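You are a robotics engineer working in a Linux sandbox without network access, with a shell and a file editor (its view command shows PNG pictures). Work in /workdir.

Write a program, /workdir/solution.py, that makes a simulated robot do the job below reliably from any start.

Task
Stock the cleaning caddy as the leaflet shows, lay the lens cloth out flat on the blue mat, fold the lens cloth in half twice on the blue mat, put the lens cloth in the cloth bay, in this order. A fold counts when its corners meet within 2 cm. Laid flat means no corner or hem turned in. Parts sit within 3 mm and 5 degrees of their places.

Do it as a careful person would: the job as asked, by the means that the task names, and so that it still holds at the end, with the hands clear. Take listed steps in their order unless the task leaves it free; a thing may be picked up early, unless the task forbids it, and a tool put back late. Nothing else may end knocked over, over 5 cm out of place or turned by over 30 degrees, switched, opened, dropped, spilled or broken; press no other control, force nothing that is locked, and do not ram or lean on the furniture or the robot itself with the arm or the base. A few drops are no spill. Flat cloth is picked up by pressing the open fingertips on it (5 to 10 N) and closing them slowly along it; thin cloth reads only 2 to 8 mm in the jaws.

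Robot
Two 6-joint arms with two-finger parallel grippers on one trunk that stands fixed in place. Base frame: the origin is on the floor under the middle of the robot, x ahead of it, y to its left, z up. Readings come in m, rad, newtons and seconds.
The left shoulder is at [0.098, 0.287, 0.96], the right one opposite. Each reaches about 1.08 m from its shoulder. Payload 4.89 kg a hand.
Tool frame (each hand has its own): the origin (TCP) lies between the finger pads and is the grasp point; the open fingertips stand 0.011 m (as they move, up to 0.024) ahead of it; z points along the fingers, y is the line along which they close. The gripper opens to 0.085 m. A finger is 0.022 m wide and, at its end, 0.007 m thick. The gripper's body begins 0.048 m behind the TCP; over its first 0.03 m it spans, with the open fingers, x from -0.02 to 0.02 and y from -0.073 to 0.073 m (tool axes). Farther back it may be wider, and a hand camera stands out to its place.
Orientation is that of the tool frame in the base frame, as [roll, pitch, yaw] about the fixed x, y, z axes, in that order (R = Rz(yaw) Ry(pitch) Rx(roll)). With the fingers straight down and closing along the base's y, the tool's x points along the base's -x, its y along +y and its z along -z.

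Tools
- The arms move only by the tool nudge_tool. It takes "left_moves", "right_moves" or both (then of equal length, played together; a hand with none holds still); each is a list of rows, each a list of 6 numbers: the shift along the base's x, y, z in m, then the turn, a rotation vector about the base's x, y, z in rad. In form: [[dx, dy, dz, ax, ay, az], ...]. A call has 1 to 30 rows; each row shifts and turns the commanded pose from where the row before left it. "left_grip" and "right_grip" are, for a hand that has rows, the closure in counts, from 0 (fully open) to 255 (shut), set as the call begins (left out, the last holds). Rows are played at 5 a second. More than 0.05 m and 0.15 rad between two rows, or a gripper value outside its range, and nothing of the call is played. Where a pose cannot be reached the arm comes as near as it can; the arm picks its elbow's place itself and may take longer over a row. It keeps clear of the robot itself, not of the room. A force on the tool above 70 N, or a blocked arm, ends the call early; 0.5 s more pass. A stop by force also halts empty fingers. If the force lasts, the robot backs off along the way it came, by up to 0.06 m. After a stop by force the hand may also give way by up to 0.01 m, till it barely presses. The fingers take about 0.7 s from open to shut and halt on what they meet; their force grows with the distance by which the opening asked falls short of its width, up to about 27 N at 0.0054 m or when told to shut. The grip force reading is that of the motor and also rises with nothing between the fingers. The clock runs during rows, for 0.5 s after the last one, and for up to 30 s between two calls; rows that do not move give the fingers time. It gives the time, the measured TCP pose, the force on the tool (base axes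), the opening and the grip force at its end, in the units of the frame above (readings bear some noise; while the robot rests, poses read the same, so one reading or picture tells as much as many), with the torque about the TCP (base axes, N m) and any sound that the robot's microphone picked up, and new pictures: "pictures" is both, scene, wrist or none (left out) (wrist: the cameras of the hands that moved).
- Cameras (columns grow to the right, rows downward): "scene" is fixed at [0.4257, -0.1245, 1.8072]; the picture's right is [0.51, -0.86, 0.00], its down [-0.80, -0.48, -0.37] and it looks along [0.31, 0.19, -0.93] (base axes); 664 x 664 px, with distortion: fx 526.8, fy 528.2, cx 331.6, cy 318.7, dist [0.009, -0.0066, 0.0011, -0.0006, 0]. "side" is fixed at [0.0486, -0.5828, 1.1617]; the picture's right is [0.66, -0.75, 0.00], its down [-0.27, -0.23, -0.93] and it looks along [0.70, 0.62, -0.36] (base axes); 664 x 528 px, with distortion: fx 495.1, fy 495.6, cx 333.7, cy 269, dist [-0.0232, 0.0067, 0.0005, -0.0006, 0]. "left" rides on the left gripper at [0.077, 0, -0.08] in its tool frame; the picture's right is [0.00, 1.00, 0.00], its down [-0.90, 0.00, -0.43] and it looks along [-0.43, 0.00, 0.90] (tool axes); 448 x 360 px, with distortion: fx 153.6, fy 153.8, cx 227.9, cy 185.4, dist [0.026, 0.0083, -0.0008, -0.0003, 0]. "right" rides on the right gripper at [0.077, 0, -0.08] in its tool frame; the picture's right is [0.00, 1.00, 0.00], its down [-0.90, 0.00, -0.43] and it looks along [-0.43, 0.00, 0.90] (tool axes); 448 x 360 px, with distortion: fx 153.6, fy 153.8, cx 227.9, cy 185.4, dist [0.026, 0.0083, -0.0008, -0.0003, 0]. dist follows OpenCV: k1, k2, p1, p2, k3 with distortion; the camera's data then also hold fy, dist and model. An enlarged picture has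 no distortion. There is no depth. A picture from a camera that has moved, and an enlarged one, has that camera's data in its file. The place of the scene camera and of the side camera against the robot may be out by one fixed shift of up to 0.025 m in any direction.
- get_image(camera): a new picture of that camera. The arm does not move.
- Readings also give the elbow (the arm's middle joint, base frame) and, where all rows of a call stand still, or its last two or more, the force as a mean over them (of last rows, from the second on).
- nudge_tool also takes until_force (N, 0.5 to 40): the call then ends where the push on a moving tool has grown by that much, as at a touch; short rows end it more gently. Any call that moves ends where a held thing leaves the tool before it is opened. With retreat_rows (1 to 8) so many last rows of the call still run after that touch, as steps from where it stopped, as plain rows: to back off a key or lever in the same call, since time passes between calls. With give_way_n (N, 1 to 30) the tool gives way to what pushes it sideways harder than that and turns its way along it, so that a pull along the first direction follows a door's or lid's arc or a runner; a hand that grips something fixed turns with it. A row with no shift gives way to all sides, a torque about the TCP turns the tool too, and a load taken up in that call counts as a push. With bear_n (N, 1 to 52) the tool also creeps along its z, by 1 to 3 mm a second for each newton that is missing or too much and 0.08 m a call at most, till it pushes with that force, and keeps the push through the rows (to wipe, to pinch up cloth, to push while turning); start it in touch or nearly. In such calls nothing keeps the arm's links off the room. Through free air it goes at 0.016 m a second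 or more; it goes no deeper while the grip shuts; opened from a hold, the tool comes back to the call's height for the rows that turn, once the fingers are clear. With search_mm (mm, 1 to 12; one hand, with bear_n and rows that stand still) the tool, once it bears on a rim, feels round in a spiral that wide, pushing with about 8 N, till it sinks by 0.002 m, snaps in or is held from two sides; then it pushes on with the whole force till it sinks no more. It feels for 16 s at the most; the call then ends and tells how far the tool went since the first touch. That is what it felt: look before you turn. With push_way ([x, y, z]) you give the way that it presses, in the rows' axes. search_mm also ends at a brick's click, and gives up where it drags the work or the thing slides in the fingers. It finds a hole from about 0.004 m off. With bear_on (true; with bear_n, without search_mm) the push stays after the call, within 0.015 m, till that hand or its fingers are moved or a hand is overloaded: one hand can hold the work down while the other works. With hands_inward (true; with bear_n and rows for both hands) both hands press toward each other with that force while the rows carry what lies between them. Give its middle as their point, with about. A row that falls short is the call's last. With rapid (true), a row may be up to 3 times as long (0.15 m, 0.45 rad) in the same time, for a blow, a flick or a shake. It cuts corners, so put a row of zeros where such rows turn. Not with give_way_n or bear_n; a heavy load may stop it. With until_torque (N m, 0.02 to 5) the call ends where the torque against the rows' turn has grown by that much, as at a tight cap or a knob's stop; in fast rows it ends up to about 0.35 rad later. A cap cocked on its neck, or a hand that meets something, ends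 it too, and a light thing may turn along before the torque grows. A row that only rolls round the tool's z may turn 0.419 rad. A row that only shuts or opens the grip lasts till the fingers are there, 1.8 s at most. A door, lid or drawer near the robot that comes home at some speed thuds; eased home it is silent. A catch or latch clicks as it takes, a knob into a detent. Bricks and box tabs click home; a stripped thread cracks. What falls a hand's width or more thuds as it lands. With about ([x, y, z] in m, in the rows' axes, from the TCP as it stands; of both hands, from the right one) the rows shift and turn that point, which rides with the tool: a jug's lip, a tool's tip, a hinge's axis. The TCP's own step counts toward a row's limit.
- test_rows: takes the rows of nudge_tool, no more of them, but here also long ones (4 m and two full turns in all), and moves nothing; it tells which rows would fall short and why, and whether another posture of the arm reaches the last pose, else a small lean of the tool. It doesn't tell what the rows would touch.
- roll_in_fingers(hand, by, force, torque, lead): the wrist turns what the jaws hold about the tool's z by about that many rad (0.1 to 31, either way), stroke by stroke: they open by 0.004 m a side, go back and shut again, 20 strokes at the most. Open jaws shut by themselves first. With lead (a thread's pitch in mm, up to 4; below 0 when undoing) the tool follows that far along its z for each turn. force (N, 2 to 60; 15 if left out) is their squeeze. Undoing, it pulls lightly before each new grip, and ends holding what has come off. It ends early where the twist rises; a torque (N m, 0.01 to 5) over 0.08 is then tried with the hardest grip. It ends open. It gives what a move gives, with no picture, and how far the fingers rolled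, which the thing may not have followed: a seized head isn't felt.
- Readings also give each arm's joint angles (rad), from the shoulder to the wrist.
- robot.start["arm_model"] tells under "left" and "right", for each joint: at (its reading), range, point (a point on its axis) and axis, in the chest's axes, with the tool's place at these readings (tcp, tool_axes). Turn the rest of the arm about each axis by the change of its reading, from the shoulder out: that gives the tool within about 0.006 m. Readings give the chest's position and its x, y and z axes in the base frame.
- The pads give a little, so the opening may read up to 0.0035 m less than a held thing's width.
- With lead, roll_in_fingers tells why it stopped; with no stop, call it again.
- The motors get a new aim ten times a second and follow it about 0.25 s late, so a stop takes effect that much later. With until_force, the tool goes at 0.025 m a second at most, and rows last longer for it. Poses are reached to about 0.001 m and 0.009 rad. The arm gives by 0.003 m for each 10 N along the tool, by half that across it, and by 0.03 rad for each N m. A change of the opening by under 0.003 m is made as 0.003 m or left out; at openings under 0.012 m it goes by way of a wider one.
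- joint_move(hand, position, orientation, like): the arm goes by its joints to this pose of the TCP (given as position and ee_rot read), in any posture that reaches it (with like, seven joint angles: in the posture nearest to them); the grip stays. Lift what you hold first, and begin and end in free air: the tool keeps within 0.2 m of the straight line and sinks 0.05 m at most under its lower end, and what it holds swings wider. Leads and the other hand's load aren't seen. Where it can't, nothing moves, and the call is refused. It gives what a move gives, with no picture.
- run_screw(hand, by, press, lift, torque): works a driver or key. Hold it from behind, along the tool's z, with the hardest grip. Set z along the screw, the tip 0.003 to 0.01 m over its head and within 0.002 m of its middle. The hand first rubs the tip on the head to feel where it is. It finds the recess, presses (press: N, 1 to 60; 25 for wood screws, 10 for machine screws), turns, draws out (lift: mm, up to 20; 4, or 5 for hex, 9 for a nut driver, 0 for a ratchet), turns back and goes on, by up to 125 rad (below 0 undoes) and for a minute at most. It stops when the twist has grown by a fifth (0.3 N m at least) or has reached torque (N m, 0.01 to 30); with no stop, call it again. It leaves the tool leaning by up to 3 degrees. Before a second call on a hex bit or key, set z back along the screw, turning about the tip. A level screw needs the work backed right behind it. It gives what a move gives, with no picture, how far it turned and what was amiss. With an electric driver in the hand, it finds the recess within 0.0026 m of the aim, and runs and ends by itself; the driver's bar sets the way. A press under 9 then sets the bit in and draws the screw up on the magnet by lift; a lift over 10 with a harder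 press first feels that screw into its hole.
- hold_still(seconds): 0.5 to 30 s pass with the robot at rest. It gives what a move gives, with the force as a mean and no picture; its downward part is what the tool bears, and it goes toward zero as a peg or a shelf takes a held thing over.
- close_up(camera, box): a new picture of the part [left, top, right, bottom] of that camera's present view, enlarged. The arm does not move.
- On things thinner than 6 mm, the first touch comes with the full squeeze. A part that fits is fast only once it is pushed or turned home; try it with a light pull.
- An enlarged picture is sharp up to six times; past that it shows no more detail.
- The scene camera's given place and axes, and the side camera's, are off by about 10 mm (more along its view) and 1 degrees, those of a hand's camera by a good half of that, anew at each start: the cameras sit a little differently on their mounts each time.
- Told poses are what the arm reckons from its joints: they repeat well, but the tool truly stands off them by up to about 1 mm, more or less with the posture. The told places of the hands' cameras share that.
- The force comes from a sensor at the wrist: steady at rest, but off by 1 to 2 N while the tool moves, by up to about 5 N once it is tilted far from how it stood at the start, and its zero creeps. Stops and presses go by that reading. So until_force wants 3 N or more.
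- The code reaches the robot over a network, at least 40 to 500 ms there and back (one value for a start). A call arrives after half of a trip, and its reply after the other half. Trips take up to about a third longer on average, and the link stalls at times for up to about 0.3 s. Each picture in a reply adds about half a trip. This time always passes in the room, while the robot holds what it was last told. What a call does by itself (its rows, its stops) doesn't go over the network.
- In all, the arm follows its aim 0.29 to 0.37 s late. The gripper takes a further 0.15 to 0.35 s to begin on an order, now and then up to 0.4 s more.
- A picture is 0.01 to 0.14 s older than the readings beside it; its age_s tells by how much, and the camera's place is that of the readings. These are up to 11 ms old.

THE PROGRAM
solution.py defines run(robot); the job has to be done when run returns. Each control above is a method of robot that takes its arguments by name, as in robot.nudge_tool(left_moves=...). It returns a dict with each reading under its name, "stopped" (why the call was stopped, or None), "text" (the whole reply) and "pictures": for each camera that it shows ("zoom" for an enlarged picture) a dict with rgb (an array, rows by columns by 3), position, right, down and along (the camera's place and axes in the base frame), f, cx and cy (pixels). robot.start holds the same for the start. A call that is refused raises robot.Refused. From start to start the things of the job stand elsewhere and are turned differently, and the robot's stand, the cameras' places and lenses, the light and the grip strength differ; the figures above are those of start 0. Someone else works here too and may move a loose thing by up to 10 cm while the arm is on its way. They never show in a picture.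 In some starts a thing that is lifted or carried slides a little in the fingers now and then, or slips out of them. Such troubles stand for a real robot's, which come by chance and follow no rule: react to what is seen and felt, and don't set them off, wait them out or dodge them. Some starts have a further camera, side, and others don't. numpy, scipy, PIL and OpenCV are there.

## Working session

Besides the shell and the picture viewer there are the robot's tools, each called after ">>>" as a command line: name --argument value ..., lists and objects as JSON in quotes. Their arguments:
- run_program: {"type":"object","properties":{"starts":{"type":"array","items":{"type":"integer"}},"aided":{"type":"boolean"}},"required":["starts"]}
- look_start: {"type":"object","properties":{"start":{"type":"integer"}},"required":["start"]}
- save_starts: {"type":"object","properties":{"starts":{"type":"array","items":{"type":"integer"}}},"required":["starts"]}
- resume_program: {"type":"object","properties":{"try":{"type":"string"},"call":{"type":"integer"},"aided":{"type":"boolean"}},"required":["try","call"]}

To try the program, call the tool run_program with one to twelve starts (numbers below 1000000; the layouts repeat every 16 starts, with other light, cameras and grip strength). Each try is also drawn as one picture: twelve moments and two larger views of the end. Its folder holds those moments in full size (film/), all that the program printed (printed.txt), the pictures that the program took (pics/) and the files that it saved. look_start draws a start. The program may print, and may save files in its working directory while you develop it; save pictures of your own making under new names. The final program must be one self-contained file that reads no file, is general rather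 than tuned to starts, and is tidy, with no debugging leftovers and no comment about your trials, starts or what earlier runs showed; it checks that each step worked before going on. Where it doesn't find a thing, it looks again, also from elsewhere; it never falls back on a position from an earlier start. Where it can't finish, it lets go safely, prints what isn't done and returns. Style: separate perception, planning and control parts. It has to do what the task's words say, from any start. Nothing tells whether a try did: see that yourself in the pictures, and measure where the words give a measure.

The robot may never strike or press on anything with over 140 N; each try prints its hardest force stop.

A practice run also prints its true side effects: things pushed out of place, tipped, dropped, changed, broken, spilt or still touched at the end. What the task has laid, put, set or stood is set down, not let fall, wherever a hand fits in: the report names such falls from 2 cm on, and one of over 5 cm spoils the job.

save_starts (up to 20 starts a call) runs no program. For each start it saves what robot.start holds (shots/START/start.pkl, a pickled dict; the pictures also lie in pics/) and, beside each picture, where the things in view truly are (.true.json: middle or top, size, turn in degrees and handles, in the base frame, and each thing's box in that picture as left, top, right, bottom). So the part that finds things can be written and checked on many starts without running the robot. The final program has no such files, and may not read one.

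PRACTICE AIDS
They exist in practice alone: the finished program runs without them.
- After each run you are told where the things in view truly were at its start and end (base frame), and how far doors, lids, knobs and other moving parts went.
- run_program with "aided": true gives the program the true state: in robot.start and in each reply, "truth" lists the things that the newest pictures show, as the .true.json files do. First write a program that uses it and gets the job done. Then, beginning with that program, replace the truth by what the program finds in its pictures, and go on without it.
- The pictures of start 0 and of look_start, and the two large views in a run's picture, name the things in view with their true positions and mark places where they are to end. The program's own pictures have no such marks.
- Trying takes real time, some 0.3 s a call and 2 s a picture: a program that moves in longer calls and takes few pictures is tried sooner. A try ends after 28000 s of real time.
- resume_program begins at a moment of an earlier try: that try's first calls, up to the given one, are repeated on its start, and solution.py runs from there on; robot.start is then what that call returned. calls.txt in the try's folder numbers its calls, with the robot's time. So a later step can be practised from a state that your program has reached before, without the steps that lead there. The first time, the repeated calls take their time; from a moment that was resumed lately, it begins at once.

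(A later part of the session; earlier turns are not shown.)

```bash
cd /workdir && cat src/h_cloth.py src/o_cloth.py; cat dev/ck.py dev/cb.py
```

```text
# ---------------------------------------------------------------- perception: the cloth

class Plan:
    """A view laid out on a level plane, a millimetre a cell; rows run along x and columns along y."""
    CELL = 0.001

    def __init__(self, view, middle, radius):
        steps = np.arange(-radius, radius, self.CELL)
        self.origin = middle - [radius, radius, 0]
        pixels = view.pixel(middle + np.stack(np.meshgrid(steps, steps, [0], indexing="ij"), axis=-1)[:, :, 0])
        self.rgb = view.sample(pixels) * view.shows(pixels)[..., None]

    def points(self, cells):
        return self.origin + self.CELL * np.column_stack([cells, np.zeros(len(cells))])


def yellow(rgb):
    red, green, blue = np.moveaxis(cv2.GaussianBlur(rgb, (0, 0), 1.0), -1, 0)
    return ((np.minimum(red, green) - blue) / (red + green + blue + 20) > 0.15) & (green > 0.68 * red)


def evenly(outline, step):
    """A closed outline, smoothed, counter-clockwise and with its points one step apart."""
    outline = uniform_filter1d(outline, 3, axis=0, mode="wrap")
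    if np.cross(outline, np.roll(outline, -1, axis=0))[:, 2].sum() < 0:
        outline = outline[::-1]
    closed = np.vstack([outline, outline[:1]])
    lengths = np.r_[0, np.cumsum(norm(np.diff(closed, axis=0)))]
    return np.column_stack([np.interp(np.arange(0, lengths[-1], step), lengths, c) for c in closed.T])


def side_axes(side):
    """The directions along a side of the cloth, counter-clockwise, and across it into the cloth."""
    along = unit(side[-len(side) // 6] - side[len(side) // 6])
    return along, np.cross(UP, along)


@dataclass
class Corner:
    """A sharp place of the cloth's outline."""
    point: np.ndarray
    inward: float       # the direction that halves it
    angle: float = np.pi / 2
    notch: float = 0.0  # how sharply the outline bends in beside it, as it does where one layer lies across another
    side: int = 1       # 1 if the notch follows it counter-clockwise round the cloth, else -1
    unfolded: np.ndarray = None     # the shift that would take it back over the next edge, if that is the fold of its flap

    @property
    def turned(self):
        return self.notch > 0.6


class Cloth:
    """The cloth as it shows from above."""
    STEP = 0.002

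    def __init__(self, plan, cells):
        self.outline = evenly(plan.points(cells), self.STEP)
        mask = cv2.fillPoly(np.zeros(plan.rgb.shape[:2], np.uint8), [cells[:, ::-1].astype(np.int32)], 1)
        self.middle = plan.points(np.argwhere(mask)).mean(axis=0)
        self.spread = mask.sum() * plan.CELL ** 2 / CLOTH ** 2

    def bends(self, length):
        """How far the outline turns at each point, over a length to either side; above 0 at a corner, below at a notch."""
        count = round(length / self.STEP)
        before, after = self.outline - np.roll(self.outline, count, axis=0), np.roll(self.outline, -count, axis=0) - self.outline
        return wrap(bearing(after.T) - bearing(before.T))

    def at(self, index):
        return np.take(self.outline, index, axis=0, mode="wrap")

    @cached_property
    def tips(self):
        """The outline's sharp places, as indices."""
        bends = self.bends(0.01)
        return np.flatnonzero((bends > 0.8) & (bends == maximum_filter1d(bends, 11, mode="wrap")))

    def corner(self, index):
        bends = self.bends(0.008)
        runs = {side: 1 + ((side * (self.tips - index) - 1) % len(self.outline)).min() for side in (1, -1)}
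        notches = {side: -np.take(bends, index + side * np.arange(min(runs[side], 13)), mode="wrap").min() for side in runs}
        side = max(notches, key=notches.get)
        point, end = self.at(index), index - side * min(runs[-side], 75)
        across = np.cross(UP, unit(self.at(end - side * 40) - self.at(end - side * 5)))
        before, after = (unit(self.at(index + k * 5) - self.at(index + k)) for k in (-1, 1))
        return Corner(point, bearing(before + after), np.arccos(before @ after), notches[side], side,
                      2 * across * ((self.at(end - side * 5) - point) @ across))

    def tip(self, index):
        """A point of the outline, taken as a corner."""
        return Corner(self.at(index), bearing(sum(unit(self.at(index + k) - self.at(index)) for k in (-15, 15))))

    def far_tip(self, point):
        return self.tip(norm(self.outline - point).argmax())

    @cached_property
    def corners(self):
        """The four points of the outline that span the most, as indices in the outline's order."""
        hull = np.sort(cv2.convexHull(self.outline[:, :2].astype(np.float32), returnPoints=False)[:, 0])
        points = self.outline[hull]
        ways = points[None] - points[:, None]
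        areas = np.cross(ways[:, :, None], ways[:, None])[..., 2]
        a, b = np.unravel_index(np.ptp(areas, axis=2).argmax(), ways.shape[:2])
        return np.sort(hull[[a, b, areas[a, b].argmin(), areas[a, b].argmax()]])

    @cached_property
    def sides(self):
        """The outline from each of the four corners to the next."""
        ends = [*self.corners, self.corners[0] + len(self.outline)]
        return [self.at(range(a, b + 1)) for a, b in zip(ends, ends[1:])]

    def side(self, direction):
        """The side that faces a direction."""
        return max(self.sides, key=lambda side: side.mean(axis=0) @ direction)

    def blunt(self, point):
        """Whether the outline lacks a sharp corner at a point, as it does where the corner is turned in."""
        return self.bends(0.016)[norm(self.outline - point) < 0.007].max() < 1.08

    @cached_property
    def size(self):
        """The short and the long side of the smallest rectangle round it."""
        return np.sort(cv2.minAreaRect(self.outline[:, :2].astype(np.float32))[1])

    @property
    def flat(self):
        return self.spread > 0.915 and all(norm(side[0] - side[-1]) > 0.268 and not self.blunt(side[0]) for side in self.sides)

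    def folded(self, times):
        """Whether the outline is that of the cloth folded in half so many times."""
        excess = self.size - CLOTH / np.array([2, times])
        return -0.02 < excess.min() and excess.max() < PAR['tol'] and self.spread * CLOTH ** 2 > 0.8 * self.size.prod()

    def unmoved(self, view, point):
        """Whether another view shows the cloth's edge near a point at the same place."""
        inward = np.cross(UP, unit(np.roll(self.outline, -3, axis=0) - np.roll(self.outline, 3, axis=0)))
        near = norm(self.outline - point) < 0.06
        inner, outer = (cloth_share(view, (self.outline + offset * inward)[near]) for offset in (0.012, -0.015))
        log('   unmoved %.2f %.2f'%(inner,outer))
        return inner - outer > 0.25

    def edge(self, point, direction):
        """Where the way from a point along a direction last leaves the cloth."""
        offsets = self.outline - point
        aside = abs(offsets @ np.cross(UP, direction))
        return point + direction * (offsets @ direction)[aside <= max(self.STEP, aside.min())].max()

    def corner_near(self, guess, way, outward):
        """Where the edges that face `way` and `outward` meet, at the corner nearest to a guess."""
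        near = self.outline[np.argsort(norm(self.outline - guess))[:70]]
        tip = near[(near @ (way + outward)).argmax()]
        beside = self.edge(tip - way * 0.025 - outward * 0.03, outward)
        return self.edge(beside - outward * 0.02, way) + outward * 0.02

    def ends(self, direction):
        """The two corners of the side that faces a direction, counter-clockwise."""
        side = self.side(direction)
        along, inward = side_axes(side)
        return [self.corner_near(side[0], -inward, -along), self.corner_near(side[-1], -inward, along)]


def find_cloth(view, z):
    """The largest yellow patch that a view shows, taken to lie at a height, or None."""
    patches = blobs(yellow(view.rgb), 150)
    if not patches:
        return None
    points = view.on_plane(patches[0], z)
    plan = Plan(view, (points.min(axis=0) + points.max(axis=0)) / 2, min(0.3, np.ptp(points, axis=0).max() / 2 + 0.02))
    patches = blobs(yellow(plan.rgb), 1500)
    return Cloth(plan, patches[0][:, ::-1]) if patches else None


def cloth_share(view, points):
    """The share of some points at which a view shows the cloth."""
    columns, rows = np.clip(view.pixel(points), 0, view.size - 1).astype(int).T
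    return yellow(view.rgb)[rows, columns].mean()


def find_corners(views, z):
    """The corners of the cloth that show in both of two views, each at its own height."""
    seen = []
    for view in views:
        cloth = find_cloth(view, z)
        seen.append([cloth.corner(index) for index in cloth.tips if view.shows(view.pixel(cloth.at(index)), 10)] if cloth else [])
    corners = []
    for a, b in product(*seen):
        rays = np.column_stack([views[0].place - a.point, b.point - views[1].place])
        shares = np.linalg.lstsq(rays, b.point - a.point, rcond=None)[0]
        point = a.point + shares[0] * rays[:, 0]
        miss = norm(rays @ shares - b.point + a.point)
        if miss < 0.004 and abs(wrap(a.inward - b.inward)) < 0.5 and -0.02 < point[2] - z < 0.05:
            corners.append(replace(max(a, b, key=lambda corner: corner.notch), point=point,
                                   inward=a.inward + wrap(b.inward - a.inward) / 2, angle=(a.angle + b.angle) / 2))
    return corners


# ---------------------------------------------------------------- planning: hands on the cloth

@dataclass
class Span:
    """The line between the two hands' fingertips, and how the hands stand to it."""
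    middle: np.ndarray
    angle: float        # of the way from the right hand to the left
    width: float
    twists: np.ndarray = field(default_factory=lambda: np.array([-np.pi, 0.0]))     # the hands' yaws, less the angle
    tilt: float = 0.0   # of both hands, toward `ahead`
    splay: np.ndarray = field(default_factory=lambda: np.zeros(2))      # the least that each hand leans outward

    @classmethod
    def between(cls, left, right):
        return cls((left + right) / 2, np.pi / 2 + wrap(bearing(left - right) - np.pi / 2), norm(left - right))

    @property
    def ahead(self):
        return heading(self.angle - np.pi / 2)

    def outward(self, hand):
        return SIDE[hand] * heading(self.angle)

    def tip(self, hand):
        return self.middle + self.outward(hand) * self.width / 2

    def shifted(self, shift):
        return replace(self, middle=self.middle + shift)

    def at_height(self, z):
        return replace(self, middle=at(self.middle, z))

    def inset(self, aside, ahead):
        """The span with its tips moved toward each other and ahead; each is one length, or the left's and the right's."""
        tips = [self.tip(hand) - self.outward(hand) * a + self.ahead * b
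                for hand, a, b in zip(HANDS, np.broadcast_to(aside, 2), np.broadcast_to(ahead, 2))]
        return replace(Span.between(*tips), twists=self.twists, tilt=self.tilt, splay=self.splay)

    def toward(self, other, share):
        return Span(*(a + share * (b - a) for a, b in zip(vars(self).values(), vars(other).values())))

    def poses(self, level=False):
        """Both hands' poses, leant apart as far as keeps the arms clear; with `level`, each with its fingertips at one height."""
        def pose(hand, yaw, spread):
            away = heading(yaw) * (heading(yaw) @ self.outward(hand)) if level else self.outward(hand)
            return unwound(hand, tips_at(hand, self.tip(hand), yaw, leaning(away, spread) + leaning(self.ahead, self.tilt), level))

        for spread in np.arange(0, 0.61, 0.04):
            poses = {hand: pose(hand, self.angle + twist, max(spread, splay)) for hand, twist, splay in zip(HANDS, self.twists, self.splay)}
            if arms_apart(poses) > 0.005:
                break
        return poses


def unwound(hand, pose):
    return replace(pose, yaw=pose.yaw - 1.01 * overwound(hand, pose))


def spans_along(stops, step=0.03):
    """Spans at small steps from each stop to the next."""
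    return [a.toward(b, share) for a, b in zip(stops, stops[1:])
            for share in np.linspace(0, 1, int(max(norm(b.middle - a.middle) / step, abs(b.angle - a.angle) / 0.12)) + 2)[1:]]


def on_fingertips(pose):
    """The pose raised so far that the fingertips' lower edge, not their middle, is at its place."""
    return pose.raised(abs(pose.axes[2, :2]) @ [FINGER / 2, 0.007])


def workable(poses):
    return all(in_reach(hand, pose) and norm(pose.lean) < 1.1 for hand, pose in poses.items()) and arms_apart(poses) > -0.005


def lookout(hand, point, height):
    """The pose that has the hand's camera about that high over a point, on the far side of the fingers."""
    yaw = arm_bearing(hand, point) - SIDE[hand] * 2.6
    return unwound(hand, tips_at(hand, point + UP * (height - 0.1) + heading(yaw) * 0.077, yaw))


def corner_turn(hand, corner):
    """How far a hand has to turn a corner so that the cloth trails flat behind hands that go away from the robot."""
    short = wrap(bearing([-1, -SIDE[hand]]) - corner.inward)
    if not corner.turned:
        return short
    flap = wrap(corner.inward + corner.side * np.pi / 4 + np.pi)
    return -2 * flap + wrap(short + 2 * flap)


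def corner_grip(hand, corner, depth, winding=0.0):
    """The pose in which the jaws close across a corner, up to a depth, with room in the wrist's range to turn it after.

    The jaws stand askew to the corner only where the arm's reach demands it.
    """
    def cost(pose):
        return (20 * abs(overwound(hand, pose)) + 9 * abs(overwound(hand, replace(pose, yaw=pose.yaw + winding)))
                + abs(pose.yaw + SIDE[hand] * 1.2))

    inward = heading(corner.inward)
    for skew in (0, 0.25, -0.25, 0.5, -0.5, 0.8, -0.8, 1.2, -1.2):
        pose = min((tips_at(hand, corner.point, corner.inward + skew + halves * np.pi, level=True) for halves in range(-2, 3)), key=cost)
        if norm(pose.lean) < 0.95:
            break
    for _ in range(3):
        edge = pose.axes[:, 0] * np.sign(pose.axes[:, 0] @ inward) * FINGER / 2
        pose = tips_at(hand, corner.point + inward * depth - edge + UP * min(edge[2], 0), unwound(hand, pose).yaw, level=True)
    return pose


def trail(direction, length, height, drag=0.0):
    """The way that lays down what hangs by that length: shifts from its end, each with the share of the hand's last tilt."""
    return [(UP * up - direction * back, share) for back, up, share in
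            ((length + 0.02 + drag, length + 0.03, 0), (length + 0.01 + 0.8 * drag, length, 0), (length, length - 0.03, 0),
             (0.045, 0.037, 1), (0.005, height + 0.01, 1), (0, height, 1))]


@dataclass
class Relay:
    """A way to take a cloth that lies nearly flat by two neighbouring corners and lay it anew, with the same face up."""
    poses: dict
    turns: list     # of the hands, till the cloth trails straight behind them
    way: int        # 1 if the hands then go away from the robot, else -1


def plan_relay(cloth, last_way):
    """The best hem within reach: long, with sharp corners, and not with those that were held when the cloth was laid last."""
    plans, corners = [], [cloth.tip(index) for index in cloth.corners]
    for first, step in product(range(4), (1, -1)):
        pair = corners[first], corners[(first + step) % 4]
        span, way = Span.between(*(corner.point for corner in pair)), -step
        if abs(span.angle - np.pi / 2) > 2.0:
            continue
        turns = [np.pi / 2 - span.angle + wrap(bearing(-way * span.ahead - span.outward(hand)) - corner.inward)
                 for hand, corner in zip(HANDS, pair)]
        poses = {hand: corner_grip(hand, corner, PAR['rd'], turning) for hand, corner, turning in zip(HANDS, pair, turns)}
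        flaws = sum(cloth.blunt(corner.point) + 0.6 * (last_way * (corner.point - cloth.middle)[0] > 0) + norm(pose.lean) ** 2
                    for corner, pose in zip(pair, poses.values()))
        log('   relay',first,step,'%.2f %.2f %.3f'%(span.angle,flaws,span.width),workable(poses),[round(norm(p.lean),2) for p in poses.values()])
        plans.append((flaws + 9 * (not workable(poses)) - 20 * span.width, Relay(poses, turns, way)))
    return min(plans, key=lambda plan: plan[0])[1]


def arch(start, end, shape):
    """Spans on the way from one to another, each given as its share of the way and its height over the end."""
    return [start.toward(end, share).at_height(end.middle[2] + height) for share, height in shape]


def sweep_grip(hand, cloth, corner, inward):
    """The pose in which the wide open jaws stand on the mat beside both edges of a corner, with the camera outside it."""
    across, near = np.cross(UP, inward), cloth.outline[norm(cloth.outline - corner) < 0.085] - corner
    depths = near @ inward
    for depth in depths.min() + np.arange(PAR['kd'][hand], 0.015, -0.001):
        aside = near[depths < depth] @ across
        if np.ptp(aside) < STROKE - 2 * PAR['km']:
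            break
    log('   corner depth %.3f aside %.3f %.3f'%(depth-depths.min(),aside.min(),aside.max()))
    tip = corner + inward * (depth - FINGER / 2) + across * (aside.min() + aside.max()) / 2
    return on_fingertips(tips_at(hand, tip, usable_yaw(hand, corner, bearing(inward)), level=True))


def beside_cloth(mat, cloth):
    """The caddy's pose to the right of the folded cloth, with its bay toward the robot."""
    return np.array([*placed([-0.045, local(cloth.outline, mat)[:, 1].min() - 0.155, 0], mat)[:2], mat[2] - np.pi / 2])
def gaps(tag):
    T=own(); f=lambda v:'(%3.0f %3.0f %3.0f)'%tuple(v*1000); D=norm(T[:,None]-T)
    if D.max()>0.2: log('GAP %-4s'%tag,'D-A',f(T[3]-T[0]),'C-B',f(T[2]-T[1]))
    else: log('GAP %-4s'%tag,'rel B: C',f(T[2]-T[1]),'D',f(T[3]-T[1]),'A',f(T[0]-T[1]),'zB %.0f'%(T[1,2]*1000-742),'max xy %.0f xyz %.0f'%(norm((T[:,None]-T)[...,:2]).max()*1000,D.max()*1000))
def plog(b,hands):
    b.robot.get_image(camera=list(hands)[-1]); T=own()
    log('PINCH',[b.opening(h) for h in hands],*['ABCD'[j]+h[0]+str(np.round((T[j]-b.tip(h))*1000).astype(int)) for h in hands for j in range(4) if norm(T[j]-b.tip(h))<0.06])
def shot(bench,c):
    v=VIEWS[-1][2]; T=own(); NS[0]+=1
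    tag='r1' if c.spread>0.7 else 'f1' if c.folded(1) else 'f2' if c.size[1]<0.21 else 'x'
    log('[%d %.0f]'%(CLOCK[1],CLOCK[0]),tag,'spread %.3f'%c.spread,'open',TRUTH['lens cloth'].get('lies_open'),'chords',np.array([norm(s[0]-s[-1]) for s in c.sides]).round(3),'size',c.size.round(3),'flat',c.flat)
    if tag!='x': gaps(tag)
    M=c.middle; r=0.24 if tag in('r1','x') else 0.18 if tag=='f1' else 0.11; im=topview(v,M,r).copy()
    for j,k in enumerate(T): cv2.circle(im,(int((M[1]+r-k[1])*250/r),int((M[0]+r-k[0])*250/r)),4,((255,0,0),(0,160,0),(0,0,0),(255,0,255))[j],1)
    cv2.imwrite('t%d%s.png'%(NS[0],tag),im[:,:,::-1])
BASE=dict(corner={'left':(0.019,0.003,0.0016),'right':(0.012,0.006,0.0012)},x1=0.141,reach1=(0.008,0.028),dx1=0.0,h1=0.015,rel1=0.06,sweep1=0.0,ha=0.007,sweepa=0.025,tol=0.04,
  aside2=(0.015,0.015),z2=0.0,dx2=-0.002,th2=1.0,reach2=0.008,t2=0.5,top2=0.112,h2=0.006,rel2=0.05,
  th=0.8,ins=0.03,w3=0.04,dz3=0.0,slice=0.0,lift3=0.0,end3=0.055,t3=0.7,aside3=(0.018,0.044),drag3=0.0,h3=0.014,rel3=0.028)
def transfer(bench,c,o):
    PAR.update(BASE); PAR.update(o); log('VARIANT',o); b=bench.body; top=scoop_up(bench,c)
    if top:
        b.view('right'); gaps('hang')
        end=replace(top,middle=bench.point(-0.07,local(top.middle,bench.mat)[1],CLOTH_THICKNESS),angle=np.pi/2,tilt=-PAR['t3'])
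        if lay_down(b,top,end,-AHEAD,0.15-PAR['ins'],PAR['h3'],PAR['drag3']): let_go(b,HANDS,opening=PAR['rel3'])
    put_cloth_down(bench); return survey_cloth(bench,3)
def level(bench): return bench.mat[3]+CLOTH_THICKNESS
NS=[0]
def look(b,bench,tag,z=None,M=None):
    b.park(); z=z or level(bench)
    c=find_cloth(b.view('scene'),z); v=b.view('scene',c.middle,0.26); c=find_cloth(v,z); cl(tag)
    K=c.outline[c.corners]; T=own()
    log('   spread %.3f'%c.spread,'chords',np.array([norm(s[0]-s[-1]) for s in c.sides]),'rect',np.round(cv2.minAreaRect(c.outline[:,:2].astype(np.float32))[1],3),'folds',len(c.folds),'gaps',np.round([norm(T[i]-T[j])*1000 for i,j in ((0,3),(1,2),(0,1),(2,3),(0,2),(1,3))]),'err',np.array([norm((T-k)[:,:2]).min() for k in K])*1000)
    M=bench.point(0,0) if M is None else M; im=topview(v,M,0.25).copy()
    for k in T: cv2.circle(im,(int((M[1]+.25-k[1])*1000),int((M[0]+.25-k[0])*1000)),4,(255,0,0),1)
    NS[0]+=1; cv2.imwrite('t%d%s.png'%(NS[0],tag),im[:,:,::-1]); return c
def rise(b,d=np.zeros(3)): b.move({h:[b.pose(h).shifted(d*0.01+UP*0.03),tips_at(h,b.tip(h)+UP*0.09,b.pose(h).yaw,b.pose(h).lean)] for h in HANDS},step=0.02)
def spots(c,side,inside,aside):
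    out=[]
    for k,e in ((side[0],unit(side[-1]-side[0])),(side[-1],unit(side[0]-side[-1]))):
        n=np.cross(UP,unit(side[-1]-side[0]))
        p=c.edge(k+e*0.03+n*max(inside,0.02),-e)+e*aside
        out.append(c.edge(p,-n)+n*inside)
    return out
def side_toward(c,d): return max(c.sides,key=lambda s:s.mean(0)@d)
def wpic(b,h,tag,r=0.05):
    NS[0]+=1; save('w%d%s'%(NS[0],tag),b.view(h,b.tip(h),r))
def peek(b,tag,P,rad=0.25,z=0.745):
    v=b.view('scene',at(P,z),rad*1.1); cl(tag); im=topview(v,P,rad,z).copy()
    for j,k in enumerate(own()): cv2.putText(im,'ABCD'[j],(int((P[1]+rad-k[1])*250/rad)-4,int((P[0]+rad-k[0])*250/rad)+4),0,0.4,(255,0,0),1)
    NS[0]+=1; cv2.imwrite('t%d%s.png'%(NS[0],tag),im[:,:,::-1]); return v
def setup(robot,clear=True,caddy=False):
    robot=Spy(robot); b=Body(robot); bench=Bench(b); M=TRUTH['blue mat']['top']; bench.mat=np.array([M[0],M[1],0,M[2]])
    b.move({'right':[parked('right')],'left':[Pose(np.array([0.55,0.45,1.0]),0.0)]},step=0.14,rapid=True); b.view('scene')
    if clear:
        ps=[TRUTH[k.name] for k in KINDS if k.name in TRUTH and TRUTH[k.name]['centre'][1]<own()[0][1]+0.07]
        for t in sorted(ps,key=lambda t:t['centre'][0]):
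            P=np.array(t['centre']); P[2]-=0.024*('blower' in t['name']); y=wrap(np.radians(t['yaw'])+np.pi/2,np.pi/2) if 'tissue' in t['name'] else 0.0
            p=tips_at('left',at(P,P[2]+0.003),y); b.move({'left':[p.raised(0.12),p.raised(0.1),p]},{'left':0.065},step=0.12,spin=0.4,rapid=True); b.jaws({'left':0})
            b.move({'left':[p.raised(0.13),Pose(np.array([0.48,P[1]+0.05,0.93]),y)]},step=0.14,rapid=True); b.jaws({'left':0.065})
    return b,bench,int(os.getcwd().split('start')[-1])
PAR={}
def cors(cs,views):
    T=own(); log('[%d %.0f] corners'%(CLOCK[1],CLOCK[0]))
    for c in cs:
        j=norm(T-c.point).argmin(); log('    ',c.point,'in %.0f ang %.0f notch %.2f side %d'%(np.degrees(c.inward),np.degrees(c.angle),c.notch,c.side),c.unfolded[:2],'ABCD'[j],np.round((c.point-T[j])*1000,1) if norm(c.point-T[j])<0.02 else '')

def shot(bench,c):
    v=VIEWS[-1][2]; T=own(); NS[0]+=1
    tag='r1' if c.spread>0.7 else 'f1' if c.folded(1) else ('f2' if bench.caddy is None or caddy_gap(bench.caddy.pose,c.middle[None])>0 else 're') if c.folded(2) else 'x'
    cl(tag); log('   spread %.3f'%c.spread,'chords',np.array([norm(s[0]-s[-1]) for s in c.sides]),'size',c.size,'folds',len(c.folds),'gaps',np.round([norm(T[i]-T[j])*1000 for i,j in ((0,3),(1,2),(0,1),(2,3),(0,2),(1,3))]),'bulge %.3f %.3f'%(c.bulge(-AHEAD),c.bulge(AHEAD)))
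    M=c.middle; r=0.24 if c.size[1]>0.2 else 0.13; im=topview(v,M,r).copy()
    for j,k in enumerate(T): cv2.circle(im,(int((M[1]+r-k[1])*250/r),int((M[0]+r-k[0])*250/r)),4,((255,0,0),(0,160,0),(0,0,0),(255,0,255))[j],1)
    cv2.imwrite('t%d%s.png'%(NS[0],tag),im[:,:,::-1])
```

```bash
cd /workdir && cat mg.py; python3 mg.py v/a.png 240 8 '^t.*(r1).png' 050; tail -8 runs/050_start76/log.txt | cut -c1-200; grep -E '^GAP|r1|taut' runs/050_start76/log.txt | cut -c1-150
```

```text
#!/usr/bin/env python3
"""mg.py out size perrow pattern dirs... : grid"""
import sys,cv2,numpy as np,glob,re,os
out,H,per,pat=sys.argv[1],int(sys.argv[2]),int(sys.argv[3]),sys.argv[4]; ims=[]
for d in sys.argv[5:]:
  for d in sorted(glob.glob('runs/'+d+'*')):
    for f in sorted([f for f in glob.glob(d+'/[tw][0-9]*.png') if re.search(pat,os.path.basename(f))],key=lambda f:int(re.search(r'/[tw](\d+)',f)[1])):
        i=cv2.imread(f)
        if i.shape[1]>i.shape[0]: k=(i.shape[1]-i.shape[0])//2; i=i[:,k:k+i.shape[0]]
        i=cv2.resize(i,(H,H),interpolation=cv2.INTER_AREA); cv2.putText(i,d[5:].replace('_start','/')+' '+os.path.basename(f)[1:-4],(3,14),0,0.45,(255,0,255),1); ims.append(i)
ims+=[ims[0]*0]*(-len(ims)%per)
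cv2.imwrite(out,np.vstack([np.hstack(ims[k:k+per]) for k in range(0,len(ims),per)]))
   relay 1 -1 0.02 0.91 0.290 True [np.float64(0.56), np.float64(0.0)]
   relay 2 1 0.06 1.60 0.265 True [np.float64(0.0), np.float64(0.0)]
   relay 2 -1 1.62 1.08 0.297 True [np.float64(0.0), np.float64(0.28)]
   relay 3 1 1.54 1.20 0.286 True [np.float64(0.0), np.float64(0.0)]
   relay 3 -1 3.20 2.15 0.265 True [np.float64(0.0), np.float64(0.74)]
   unmoved 0.71 0.00
   [222 432] stopped: stopped in row 1 (left hand): the held thing left the tool; the commanded pose is now the measured o
TROUBLE time
taut 0.248 [0.002, 0.002]
[125 223] r1 spread 0.858 open 0.91 chords [0.277 0.267 0.287 0.296] size [0.293 0.313] flat False
GAP r1   D-A (-30 296  -3) C-B (-12 262 -16)
taut 0.284 [0.0016, 0.0023]
[143 262] r1 spread 0.882 open 0.95 chords [0.288 0.289 0.266 0.287] size [0.298 0.304] flat False
GAP r1   D-A ( -1 292   1) C-B (-28 292  -9)
taut 0.282 [0.002, 0.0029]
[161 304] r1 spread 0.897 open 0.95 chords [0.291 0.282 0.286 0.299] size [0.294 0.311] flat False
GAP r1   D-A (  2 304  -2) C-B (  0 284 -12)
taut 0.289 [0.002, 0.0016]
[179 341] r1 spread 0.872 open 0.93 chords [0.287 0.298 0.265 0.288] size [0.293 0.301] flat False
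GAP r1   D-A ( 13 291  -1) C-B (-16 302   6)
taut 0.288 [0.002, 0.0016]
[197 380] r1 spread 0.894 open 0.95 chords [0.288 0.284 0.289 0.301] size [0.294 0.313] flat False
GAP r1   D-A (  3 306  -3) C-B (  0 286   5)
taut 0.289 [0.0016, 0.0023]
[215 415] r1 spread 0.896 open 0.96 chords [0.29  0.297 0.265 0.286] size [0.299 0.304] flat False
GAP r1   D-A ( 18 290  -4) C-B (-16 293   0)
```

View /workdir/v/a.png

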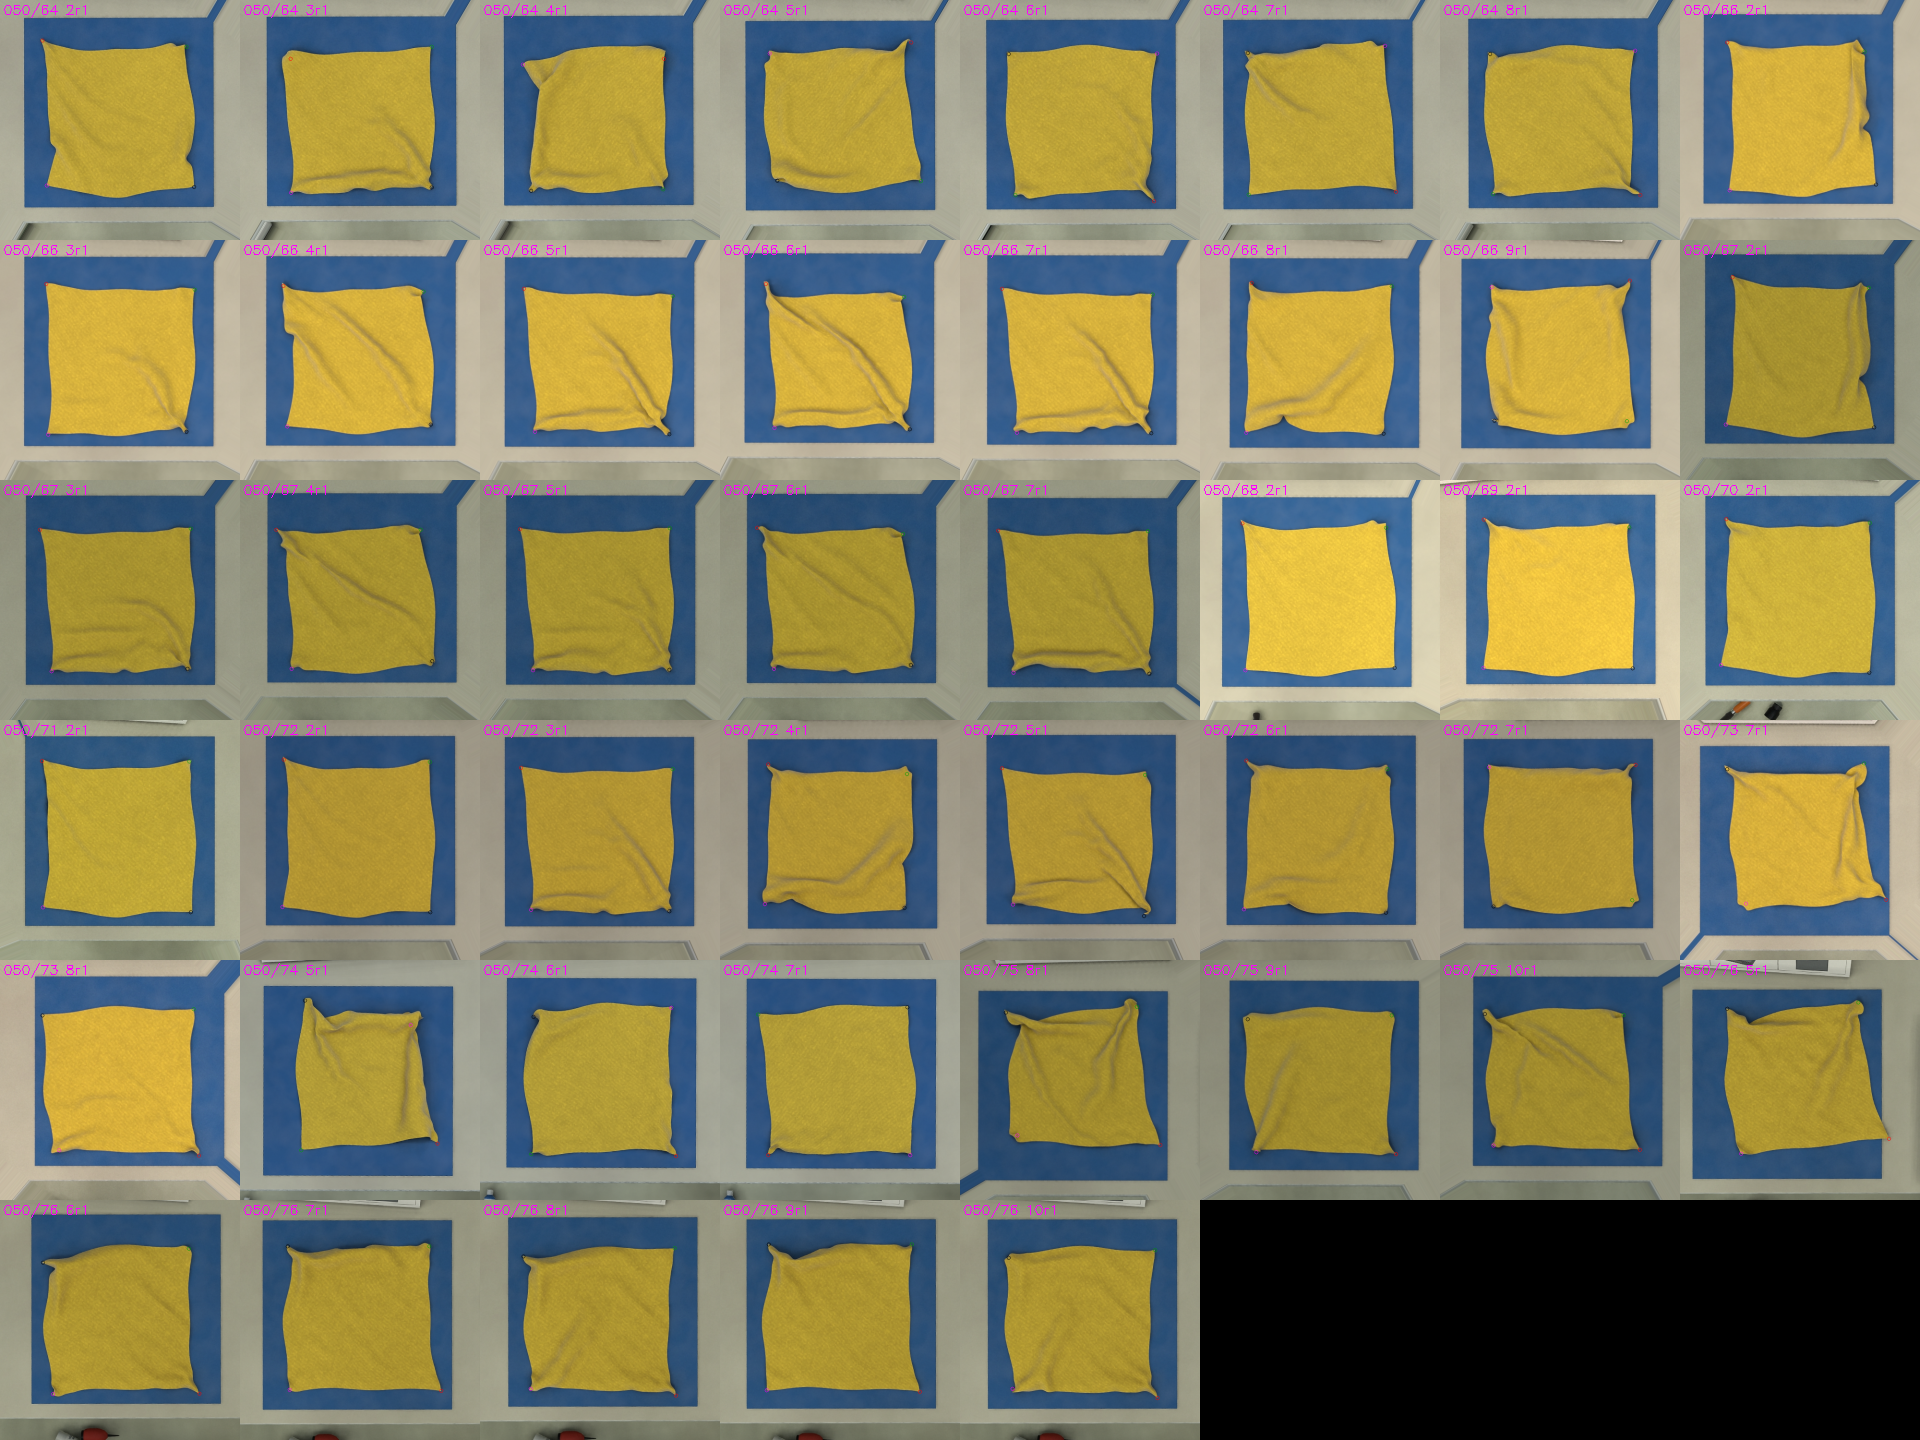

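```bash
cd /workdir && grep -n -i -E 'smooth|stroke|iron|unpinch|def pat|def tug|def wipe' dev/*.py src*/*.py | grep -v STROKE | cut -c1-220 | head -40; ls dev; ls; grep -v relay runs/050_start74/log.txt | tail -22 | cut -c1-200
```

```text
dev/base.py:4:  kd={'left':0.026,'right':0.028},kspl=0.35,kt=0.3,end3=0.06,h3=0.007,rel3=0.038,unpinch=0,pat=0)
dev/cg.py:1:def stroke(b,P,n,steps,F,tag=None):
dev/cg.py:25:    P={'left':on_fingertips(p)}; log('LEFT',g); down(b,P,{'left':g},g.get('F',7)); stroke(b,P,n,{'left':g['steps']},g.get('F',7),'Ls')
dev/cg.py:34:    down(b,P,{'left':gl,'right':g},g.get('F',7)); stroke(b,P,n,{'left':gl['steps'],'right':g['steps']},g.get('F',7),'Rs')
dev/ch.py:56:    if o['iron']:
dev/ch.py:57:        g=replace(inset(goal,0.014,0),tilt=0.0); way=[g.shifted(g.ahead*a+UP*h).poses() for a,h in o['iron']]
dev/ch.py:75:IRON=((-0.03,0.035),(-0.03,0.025),(-0.016,0.017),(-0.008,0.002)); IRON2=((-0.008,0.035),(-0.008,0.002))
dev/ch.py:76:OX=dict(along=0,steps=[(.034,.045,0),(0,0,0)],aside=0.012,aside_end=0.012,splay=(0,0),F=7,wider=0.0,hd=0.03,drag=0.11,reach=0.034,tilt=0.0,top=0.10,h=0.008,rel=0.06,iron=IRON)
dev/e19.py:77:def smooth(b,bench,c,d,dist,inside=0.007,force=3):
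dev/e19.py:82:    b.shift({h:e.tip(h)-s.tip(h) for h in HANDS},6,bear_n=force,push_way=DOWN); log('smoothed',[(b.force(h),round(norm(P[h].lean),2)) for h in HANDS]); rise(b)
dev/e19.py:89:        smooth(b,bench,c,sign*X,0.04); c=look(b,bench,'s')
dev/e19.py:91:        smooth(b,bench,c,sign*X,0.04); c=look(b,bench,'s')
dev/e29.py:3:VAR={1:(OL,{},{}),17:(dict(OL,tilt=0.0,depth=0.0),dict(steps=B1,reach=(.035,.036)),dict(drag3=0.0)),33:(dict(OL,tilt0=-0.45,depth=0.016,reach=0.025),dict(steps=B5,reach=(.035,.035),iron=IRON2),dict(th=0.6)),
dev/e29.py:5:     14:(dict(OL,depth=0.006,hd=0.08,drag=0.09,iron=IRON2),dict(tilt=0.3),dict(w3=0.035)),30:(dict(OL,steps=[(.028,.036,0),(.018,.036,0),(0,0,0)],aside_end=0.026,wider=0.003,tilt=0.6),dict(steps=B1,reach=(.0
dev/e29.py:6:     46:(dict(OX,steps=[(.028,.04,0),(0,0,0)],aside=0.006,aside_end=0.006,reach=0.03,iron=IRON2),dict(steps=B5,reach=(.035,.035),aside=(0.02,0.012),aside_end=(0.02,0.012)),dict(drag3=0.06)),
dev/e29.py:7:     62:(dict(OL,tilt0=-0.45,depth=0.014,reach=0.025,tilt=0.6,hd=0.08,drag=0.09),dict(h=0.016,iron=IRON2),dict(t3=0.0)),
src/f_parts.py:221:    def pattern(view, pixels, blur):
src/h_cloth.py:23:    """A closed outline, smoothed, counter-clockwise and with its points one step apart."""
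src_c11/f_parts.py:221:    def pattern(view, pixels, blur):
src_c11/h_cloth.py:23:    """A closed outline, smoothed, counter-clockwise and with its points one step apart."""
src_c12/f_parts.py:221:    def pattern(view, pixels, blur):
src_c12/h_cloth.py:23:    """A closed outline, smoothed, counter-clockwise and with its points one step apart."""
src_c13/f_parts.py:221:    def pattern(view, pixels, blur):
src_c13/h_cloth.py:23:    """A closed outline, smoothed, counter-clockwise and with its points one step apart."""
src_c14/f_parts.py:221:    def pattern(view, pixels, blur):
src_c14/h_cloth.py:23:    """A closed outline, smoothed, counter-clockwise and with its points one step apart."""
src_c14/u_cloth.py:478:        if PAR['unpinch']:
src_c14/u_cloth.py:479:            body.stay(['right'],3,bear_n=PAR['unpinch'],push_way=DOWN); body.stay(['right'],3,{'right':PAR['rel3']},bear_n=PAR['unpinch'],push_way=DOWN)
src_c15/f_parts.py:221:    def pattern(view, pixels, blur):
src_c15/h_cloth.py:23:    """A closed outline, smoothed, counter-clockwise and with its points one step apart."""
base.py
cb.py
cc.py
cf.py
cg.py
ch.py
ci.py
cj.py
ck.py
ck2.py
dbg.py
e1.py
e10.py
e11.py
e12.py
e13.py
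e14.py
e15.py
e16.py
e17.py
e18.py
e19.py
e2.py
e20.py
e21.py
e22.py
e23.py
e24.py
e25.py
e26.py
e27.py
e28.py
e29.py
e3.py
e30.py
e31.py
e32.py
e33.py
e34.py
e35.py
e36.py
e37.py
e4.py
e5.py
e6.py
e7.py
e8.py
e9.py
show1.py
t1.py
t10.py
t11.py
t12.py
t13.py
t14.py
t15.py
t16.py
t17.py
t18.py
t19.py
t2.py
t20.py
t21.py
t22.py
t3.py
t4.py
t5.py
t6.py
t7.py
t8.py
t9.py
views.py
build.sh
dev
fake.py
gaps.py
lib.py
log.txt
m.py
mg.py
mt.py
mw.py
pics
queue.txt
runs
shots
solution.py
src
src_c11
src_c12
src_c13
src_c14
src_c15
start0
v
PINCH [0.0019, 0.0032] Bl[-2  2 -2] Ar[-5 -3  9]
taut 0.287 [0.0019, 0.0032]
[135 233] hang cloth [[0.874, -0.174, 1.085], [0.878, 0.119, 1.074], [0.889, 0.1, 0.807], [0.88, -0.136, 0.857]] 0.1 1.101
[143 247] r1 spread 0.899 open 0.96 chords [0.293 0.268 0.281 0.285] size [0.298 0.306] flat False
GAP r1   D-A (296  10  -1) C-B (274  -5   1)
   unmoved 0.90 0.00
PINCH [0.0029, 0.0016] Al[-1 -2 11] Dr[-4  3 11]
taut 0.289 [0.0029, 0.0016]
[153 268] hang cloth [[0.876, 0.118, 1.087], [0.89, 0.141, 0.829], [0.893, -0.148, 0.799], [0.88, -0.168, 1.087]] 0.1 1.095
[161 282] r1 spread 0.922 open 0.98 chords [0.292 0.294 0.277 0.281] size [0.302 0.304] flat True
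GAP r1   D-A (  0 -284  -2) C-B ( 15 -298   3)
   unmoved 0.74 0.00
PINCH [0.0032, 0.0019] Al[ 0 23 -2] Dr[-1 -8 16]
   seen left B landed [-22.  47. -39.] err [-0. -1. 39.]
   seen right C landed [-30.   0.  -2.] err [2. 4. 2.]
   seen drift -0.0251 miss -0.0186
   seen left B landed [-39.  43.  -7.] err [ 7. -1.  7.]
   seen right C landed [-27.   3.  -2.] err [3. 2. 2.]
   seen drift -0.0284 miss -0.0033
[188 333] f1 spread 0.432 open 0.47 chords [0.286 0.121 0.298 0.13 ] size [0.14  0.306] flat False
GAP f1   D-A (288 -23  12) C-B (294 -41  -2)
RESULT False
```

```bash
cd /workdir && cat src/m_arm.py src/s_control.py src/w_run.py
```

```text
# ---------------------------------------------------------------- planning: poses and reach

FINGERS_DOWN = np.diag([-1.0, 1.0, -1.0])


@dataclass
class Pose:
    """A hand's pose: fingers down, turned by yaw (0: closing along y, camera toward the robot), then leant."""
    position: np.ndarray
    yaw: float
    lean: np.ndarray = field(default_factory=lambda: np.zeros(3))

    @property
    def axes(self):
        return turn(self.lean) @ about_z(self.yaw) @ FINGERS_DOWN

    @property
    def tip(self):
        return self.position + TIP * self.axes[:, 2]

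    def shifted(self, shift):
        return Pose(self.position + shift, self.yaw, self.lean)

    def raised(self, height):
        return self.shifted(UP * height)

    def toward(self, other, share):
        return Pose(self.position + share * (other.position - self.position),
                    self.yaw + share * (other.yaw - self.yaw), self.lean + share * (other.lean - self.lean))


def leaning(direction, angle):
    """The lean that tips the hand's body toward a direction."""
    return np.cross(UP, unit(direction)) * angle


def arm_root(hand):
    return np.array([0.06, 0.42 * SIDE[hand], 0.96])


def arm_bearing(hand, point):
    """The direction of the arm's plane when its wrist stands over the point."""
    way = (np.asarray(point)[:2] - arm_root(hand)[:2])
    return bearing(way) + SIDE[hand] * np.arcsin(min(1.0, 0.134 / norm(way)))


def usable_yaw(hand, point, yaw):
    """The same turn of the hand, counted from the middle of the wrist's range."""
    middle = arm_bearing(hand, point)
    return middle + wrap(yaw - middle)


def wrist_joints(hand, pose):
    """The forearm's end, the two wrist joints after it, and the direction of the arm's plane."""
    fingers = pose.axes[:, 2]
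    second = pose.position - 0.242 * fingers
    plane = heading(arm_bearing(hand, second))
    across = np.cross(UP, plane)
    first = second - 0.1 * unit(np.cross(fingers, across))
    return first + 0.134 * SIDE[hand] * across, first, second, plane


def stretch(hand, pose):
    """How far the arm is stretched in a pose: 1 with a straight elbow."""
    return norm(wrist_joints(hand, pose)[0] - arm_root(hand)) / (UPPER_ARM + FOREARM)


def arm_balls(hand, pose):
    """Middles and radii of balls that fill the arm from the elbow to the fingers."""
    end, first, second, plane = wrist_joints(hand, pose)
    way = end - arm_root(hand)
    length = norm(way)
    along = min(UPPER_ARM, (UPPER_ARM ** 2 - FOREARM ** 2 + length ** 2) / (2 * length))
    elbow = arm_root(hand) + unit(way) * along + np.cross(unit(way), np.cross(UP, plane)) * np.sqrt(UPPER_ARM ** 2 - along ** 2)
    x, y, z = pose.axes.T
    links = ((elbow, end, 0.05), (end, first + 0.1 * (first - end), 0.05), (first, second + 0.2 * (second - first), 0.05),
             (second, pose.position - 0.1 * z, 0.045), (pose.position - 0.07 * z - 0.05 * y, pose.position - 0.07 * z + 0.05 * y, 0.025),
             (pose.position - 0.08 * z, pose.position - 0.08 * z + 0.08 * x, 0.03))
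    return np.vstack([np.linspace(a, b, 6) for a, b, _ in links]), np.repeat([radius for _, _, radius in links], 6)


def arms_apart(poses):
    """The gap between the two arms in these poses."""
    (left, left_radii), (right, right_radii) = (arm_balls(hand, poses[hand]) for hand in HANDS)
    return (norm(left[:, None] - right) - left_radii[:, None] - right_radii).min()


def order_of_going(starts, goals):
    """Which hands go at a time, so that the arms keep clear of each other on the way to their goals."""
    def merit(order):
        poses, gaps = dict(starts), [0.01]
        for hands in order:
            gaps += [arms_apart({**poses, **{hand: starts[hand].toward(goals[hand], share) for hand in hands}})
                     for share in np.linspace(0.05, 0.95, 19)]
            poses.update({hand: goals[hand] for hand in hands})
        return min(gaps) - 0.001 * len(order)

    singly = [(hand,) for hand in goals]
    return max(([tuple(goals)], singly, singly[::-1]), key=merit)


def overwound(hand, pose):
    """How far a pose's yaw lies beyond the wrist's range."""
    roll = pose.yaw - bearing(wrist_joints(hand, pose)[3])
    return roll - np.clip(roll, -2.98, 2.98)


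def in_reach(hand, pose):
    return stretch(hand, pose) < 0.975 and not overwound(hand, pose)


def tips_at(hand, tip, yaw, lean=(0.0, 0.0, 0.0), level=False):
    """The pose with the shut fingertips at a point, leant back only as far as the arm's reach demands.

    With `level` the added lean keeps both fingertips at one height.
    """
    back = arm_bearing(hand, tip)
    if level:
        back += wrap(yaw - back, np.pi / 2)
    for angle in np.arange(0, 1.45, 0.02):
        pose = Pose(np.asarray(tip, float), yaw, np.asarray(lean, float) + leaning(-heading(back), angle))
        pose = pose.shifted(-TIP * pose.axes[:, 2])
        if stretch(hand, pose) < 0.975:
            break
    return pose


def tip_setback(opening):
    """How far the fingertips stand behind their shut place at this opening."""
    return 0.011 * (opening / STROKE) ** 2.7


def parked(hand):
    return Pose(np.array([0.42, 0.5 * SIDE[hand], 1.05]), 0.0)


# ---------------------------------------------------------------- control: hands and cameras

class Trouble(Exception):
    """A step that did not work and cannot be put right."""


class Body:
    """The robot's hands and cameras, with their newest readings."""

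    def __init__(self, robot):
        self.robot = robot
        self.readings = dict(robot.start)
        self.mounts = {camera: np.zeros(6) for camera in MOUNT_ERROR}
        self.first_views = {camera: self.view(camera) for camera in self.mounts}

    def note(self, reply):
        self.readings.update({key: value for key, value in reply.items() if key.startswith(HANDS)})
        return reply

    def state(self, hand):
        axes = Rotation.from_euler("xyz", self.readings[hand + "_ee_rot"]).as_matrix()
        return HandState(np.array(self.readings[hand + "_position"], float), axes, self.opening(hand))

    def pose(self, hand):
        state = self.state(hand)
        across = np.cross(-UP, state.axes[:, 2])
        lean = unit(across) * np.arctan2(norm(across), -state.axes[2, 2])
        yaw = bearing(-(turn(-lean) @ state.axes)[:, 0])
        return Pose(state.position, usable_yaw(hand, state.position, yaw), lean)

    def tip(self, hand):
        return self.pose(hand).tip

    def opening(self, hand):
        return self.readings[hand + "_opening"]

    def force(self, hand):
        return np.array(self.readings[hand + "_force"], float)

    def view(self, camera, point=None, radius=None):
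        """A new picture; with a point, an enlarged one of what lies within the radius round it."""
        hand = self.state(camera) if camera in HANDS else None
        if point is None:
            picture = self.robot.get_image(camera=camera)["pictures"][camera]
        else:
            first = self.first_views[camera]
            if hand:
                point = first.hand.position + first.hand.axes @ hand.axes.T @ (point - hand.position)
            picture = self.robot.close_up(camera=camera, box=first.box(point, radius))["pictures"]["zoom"]
        return View(picture, self.mounts[camera], hand)

    def play(self, rows, openings=None, **options):
        """Play rows for one hand or both; gives the reason if they were stopped."""
        grips = {hand + "_grip": int(np.clip(round(255 * (1 - opening / STROKE)), 0, 255))
                 for hand, opening in (openings or {}).items()}
        for first in range(0, max(map(len, rows.values())), 30):
            moves = {hand + "_moves": np.asarray(part[first:first + 30], float).tolist() for hand, part in rows.items()}
            reply = self.note(self.robot.nudge_tool(**moves, **grips, **options))
            if reply["stopped"]:
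                return reply["stopped"]
        return None

    def rows_for(self, ways, step, spin):
        """Rows that take each hand through its list of poses, the hands in time with each other."""
        rows = {hand: [] for hand in ways}
        now = {hand: self.pose(hand) for hand in ways}
        for poses in zip(*ways.values()):
            goal = dict(zip(ways, poses))
            count = int(max(max(norm(goal[h].position - now[h].position) / step,
                                np.hypot(goal[h].yaw - now[h].yaw, norm(goal[h].lean - now[h].lean)) / spin)
                            for h in ways)) + 1
            for hand in ways:
                between = [now[hand].toward(goal[hand], k / count) for k in range(count + 1)]
                rows[hand] += [np.r_[b.position - a.position, Rotation.from_matrix(b.axes @ a.axes.T).as_rotvec()]
                               for a, b in zip(between, between[1:])]
            now = goal
        return rows

    def move(self, ways, openings=None, step=0.045, spin=0.14, rest=0, **options):
        """Take the hands through their poses; gives the reason if they did not get there."""
        rows = self.rows_for(ways, step, spin)
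        stopped = self.play({hand: part + [np.zeros(6)] * rest for hand, part in rows.items()}, openings, **options)
        if not stopped and any(norm(self.pose(hand).position - ways[hand][-1].position) > 0.015 for hand in ways):
            return "the arm fell short"
        return stopped

    def shift(self, shifts, count, openings=None, **options):
        rows = {hand: [np.r_[np.asarray(shift, float) / count, 0, 0, 0]] * count for hand, shift in shifts.items()}
        return self.play(rows, openings, **options)

    def stay(self, hands, count=1, openings=None, **options):
        return self.shift({hand: np.zeros(3) for hand in hands}, count, openings, **options)

    def jaws(self, openings):
        return self.stay(openings, 1, openings)

    def travel(self, goals, openings=None):
        """Take the hands straight to their goals, one after the other if they would meet."""
        for hands in order_of_going({hand: self.pose(hand) for hand in HANDS}, goals):
            stopped = self.move({hand: [goals[hand]] for hand in hands}, openings and {hand: openings[hand] for hand in hands})
            if stopped:
                return stopped
        return None

    def park(self, hands=HANDS):
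        """Up, and back to where the arms hide nothing from the scene camera."""
        low = {hand: self.pose(hand) for hand in hands if self.tip(hand)[2] < 0.9}
        if low:
            self.move({hand: [tips_at(hand, at(now.tip, 0.92), now.yaw, now.lean)] for hand, now in low.items()})
        return self.travel({hand: parked(hand) for hand in hands})


# ---------------------------------------------------------------- the job as a whole

def handle_cloth(bench):
    for attempt in range(4):
        clear_mat(bench.body, bench)
        if fold_twice(bench, fresh=not attempt) and put_away(bench):
            return
    raise Trouble("the lens cloth is not folded in its bay")


def give_up(body):
    """Lower whatever the hands hold till it rests, let go and draw back."""
    for hand in HANDS:
        if 0.0007 < body.opening(hand) and body.readings[hand + "_finger_force"] > 3:
            body.move({hand: [at_height(body.pose(hand), BENCH_HEIGHT + 0.035)]}, until_force=5)
            let_go(body, [hand], opening=body.opening(hand) + 0.025)


def run(robot):
    body = Body(robot)
    bench = Bench(body)
    steps = ["stock the caddy", "lay the lens cloth flat, fold it twice and put it in the cloth bay"]
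    try:
        bench.measure()
        stock_caddy(body, bench)
        steps.pop(0)
        handle_cloth(bench)
        print("The job is done.")
    except (Trouble, robot.Refused) as trouble:
        print(f"Not done: {'; '.join(steps)} ({trouble}).")
        give_up(body)
    body.park()
```

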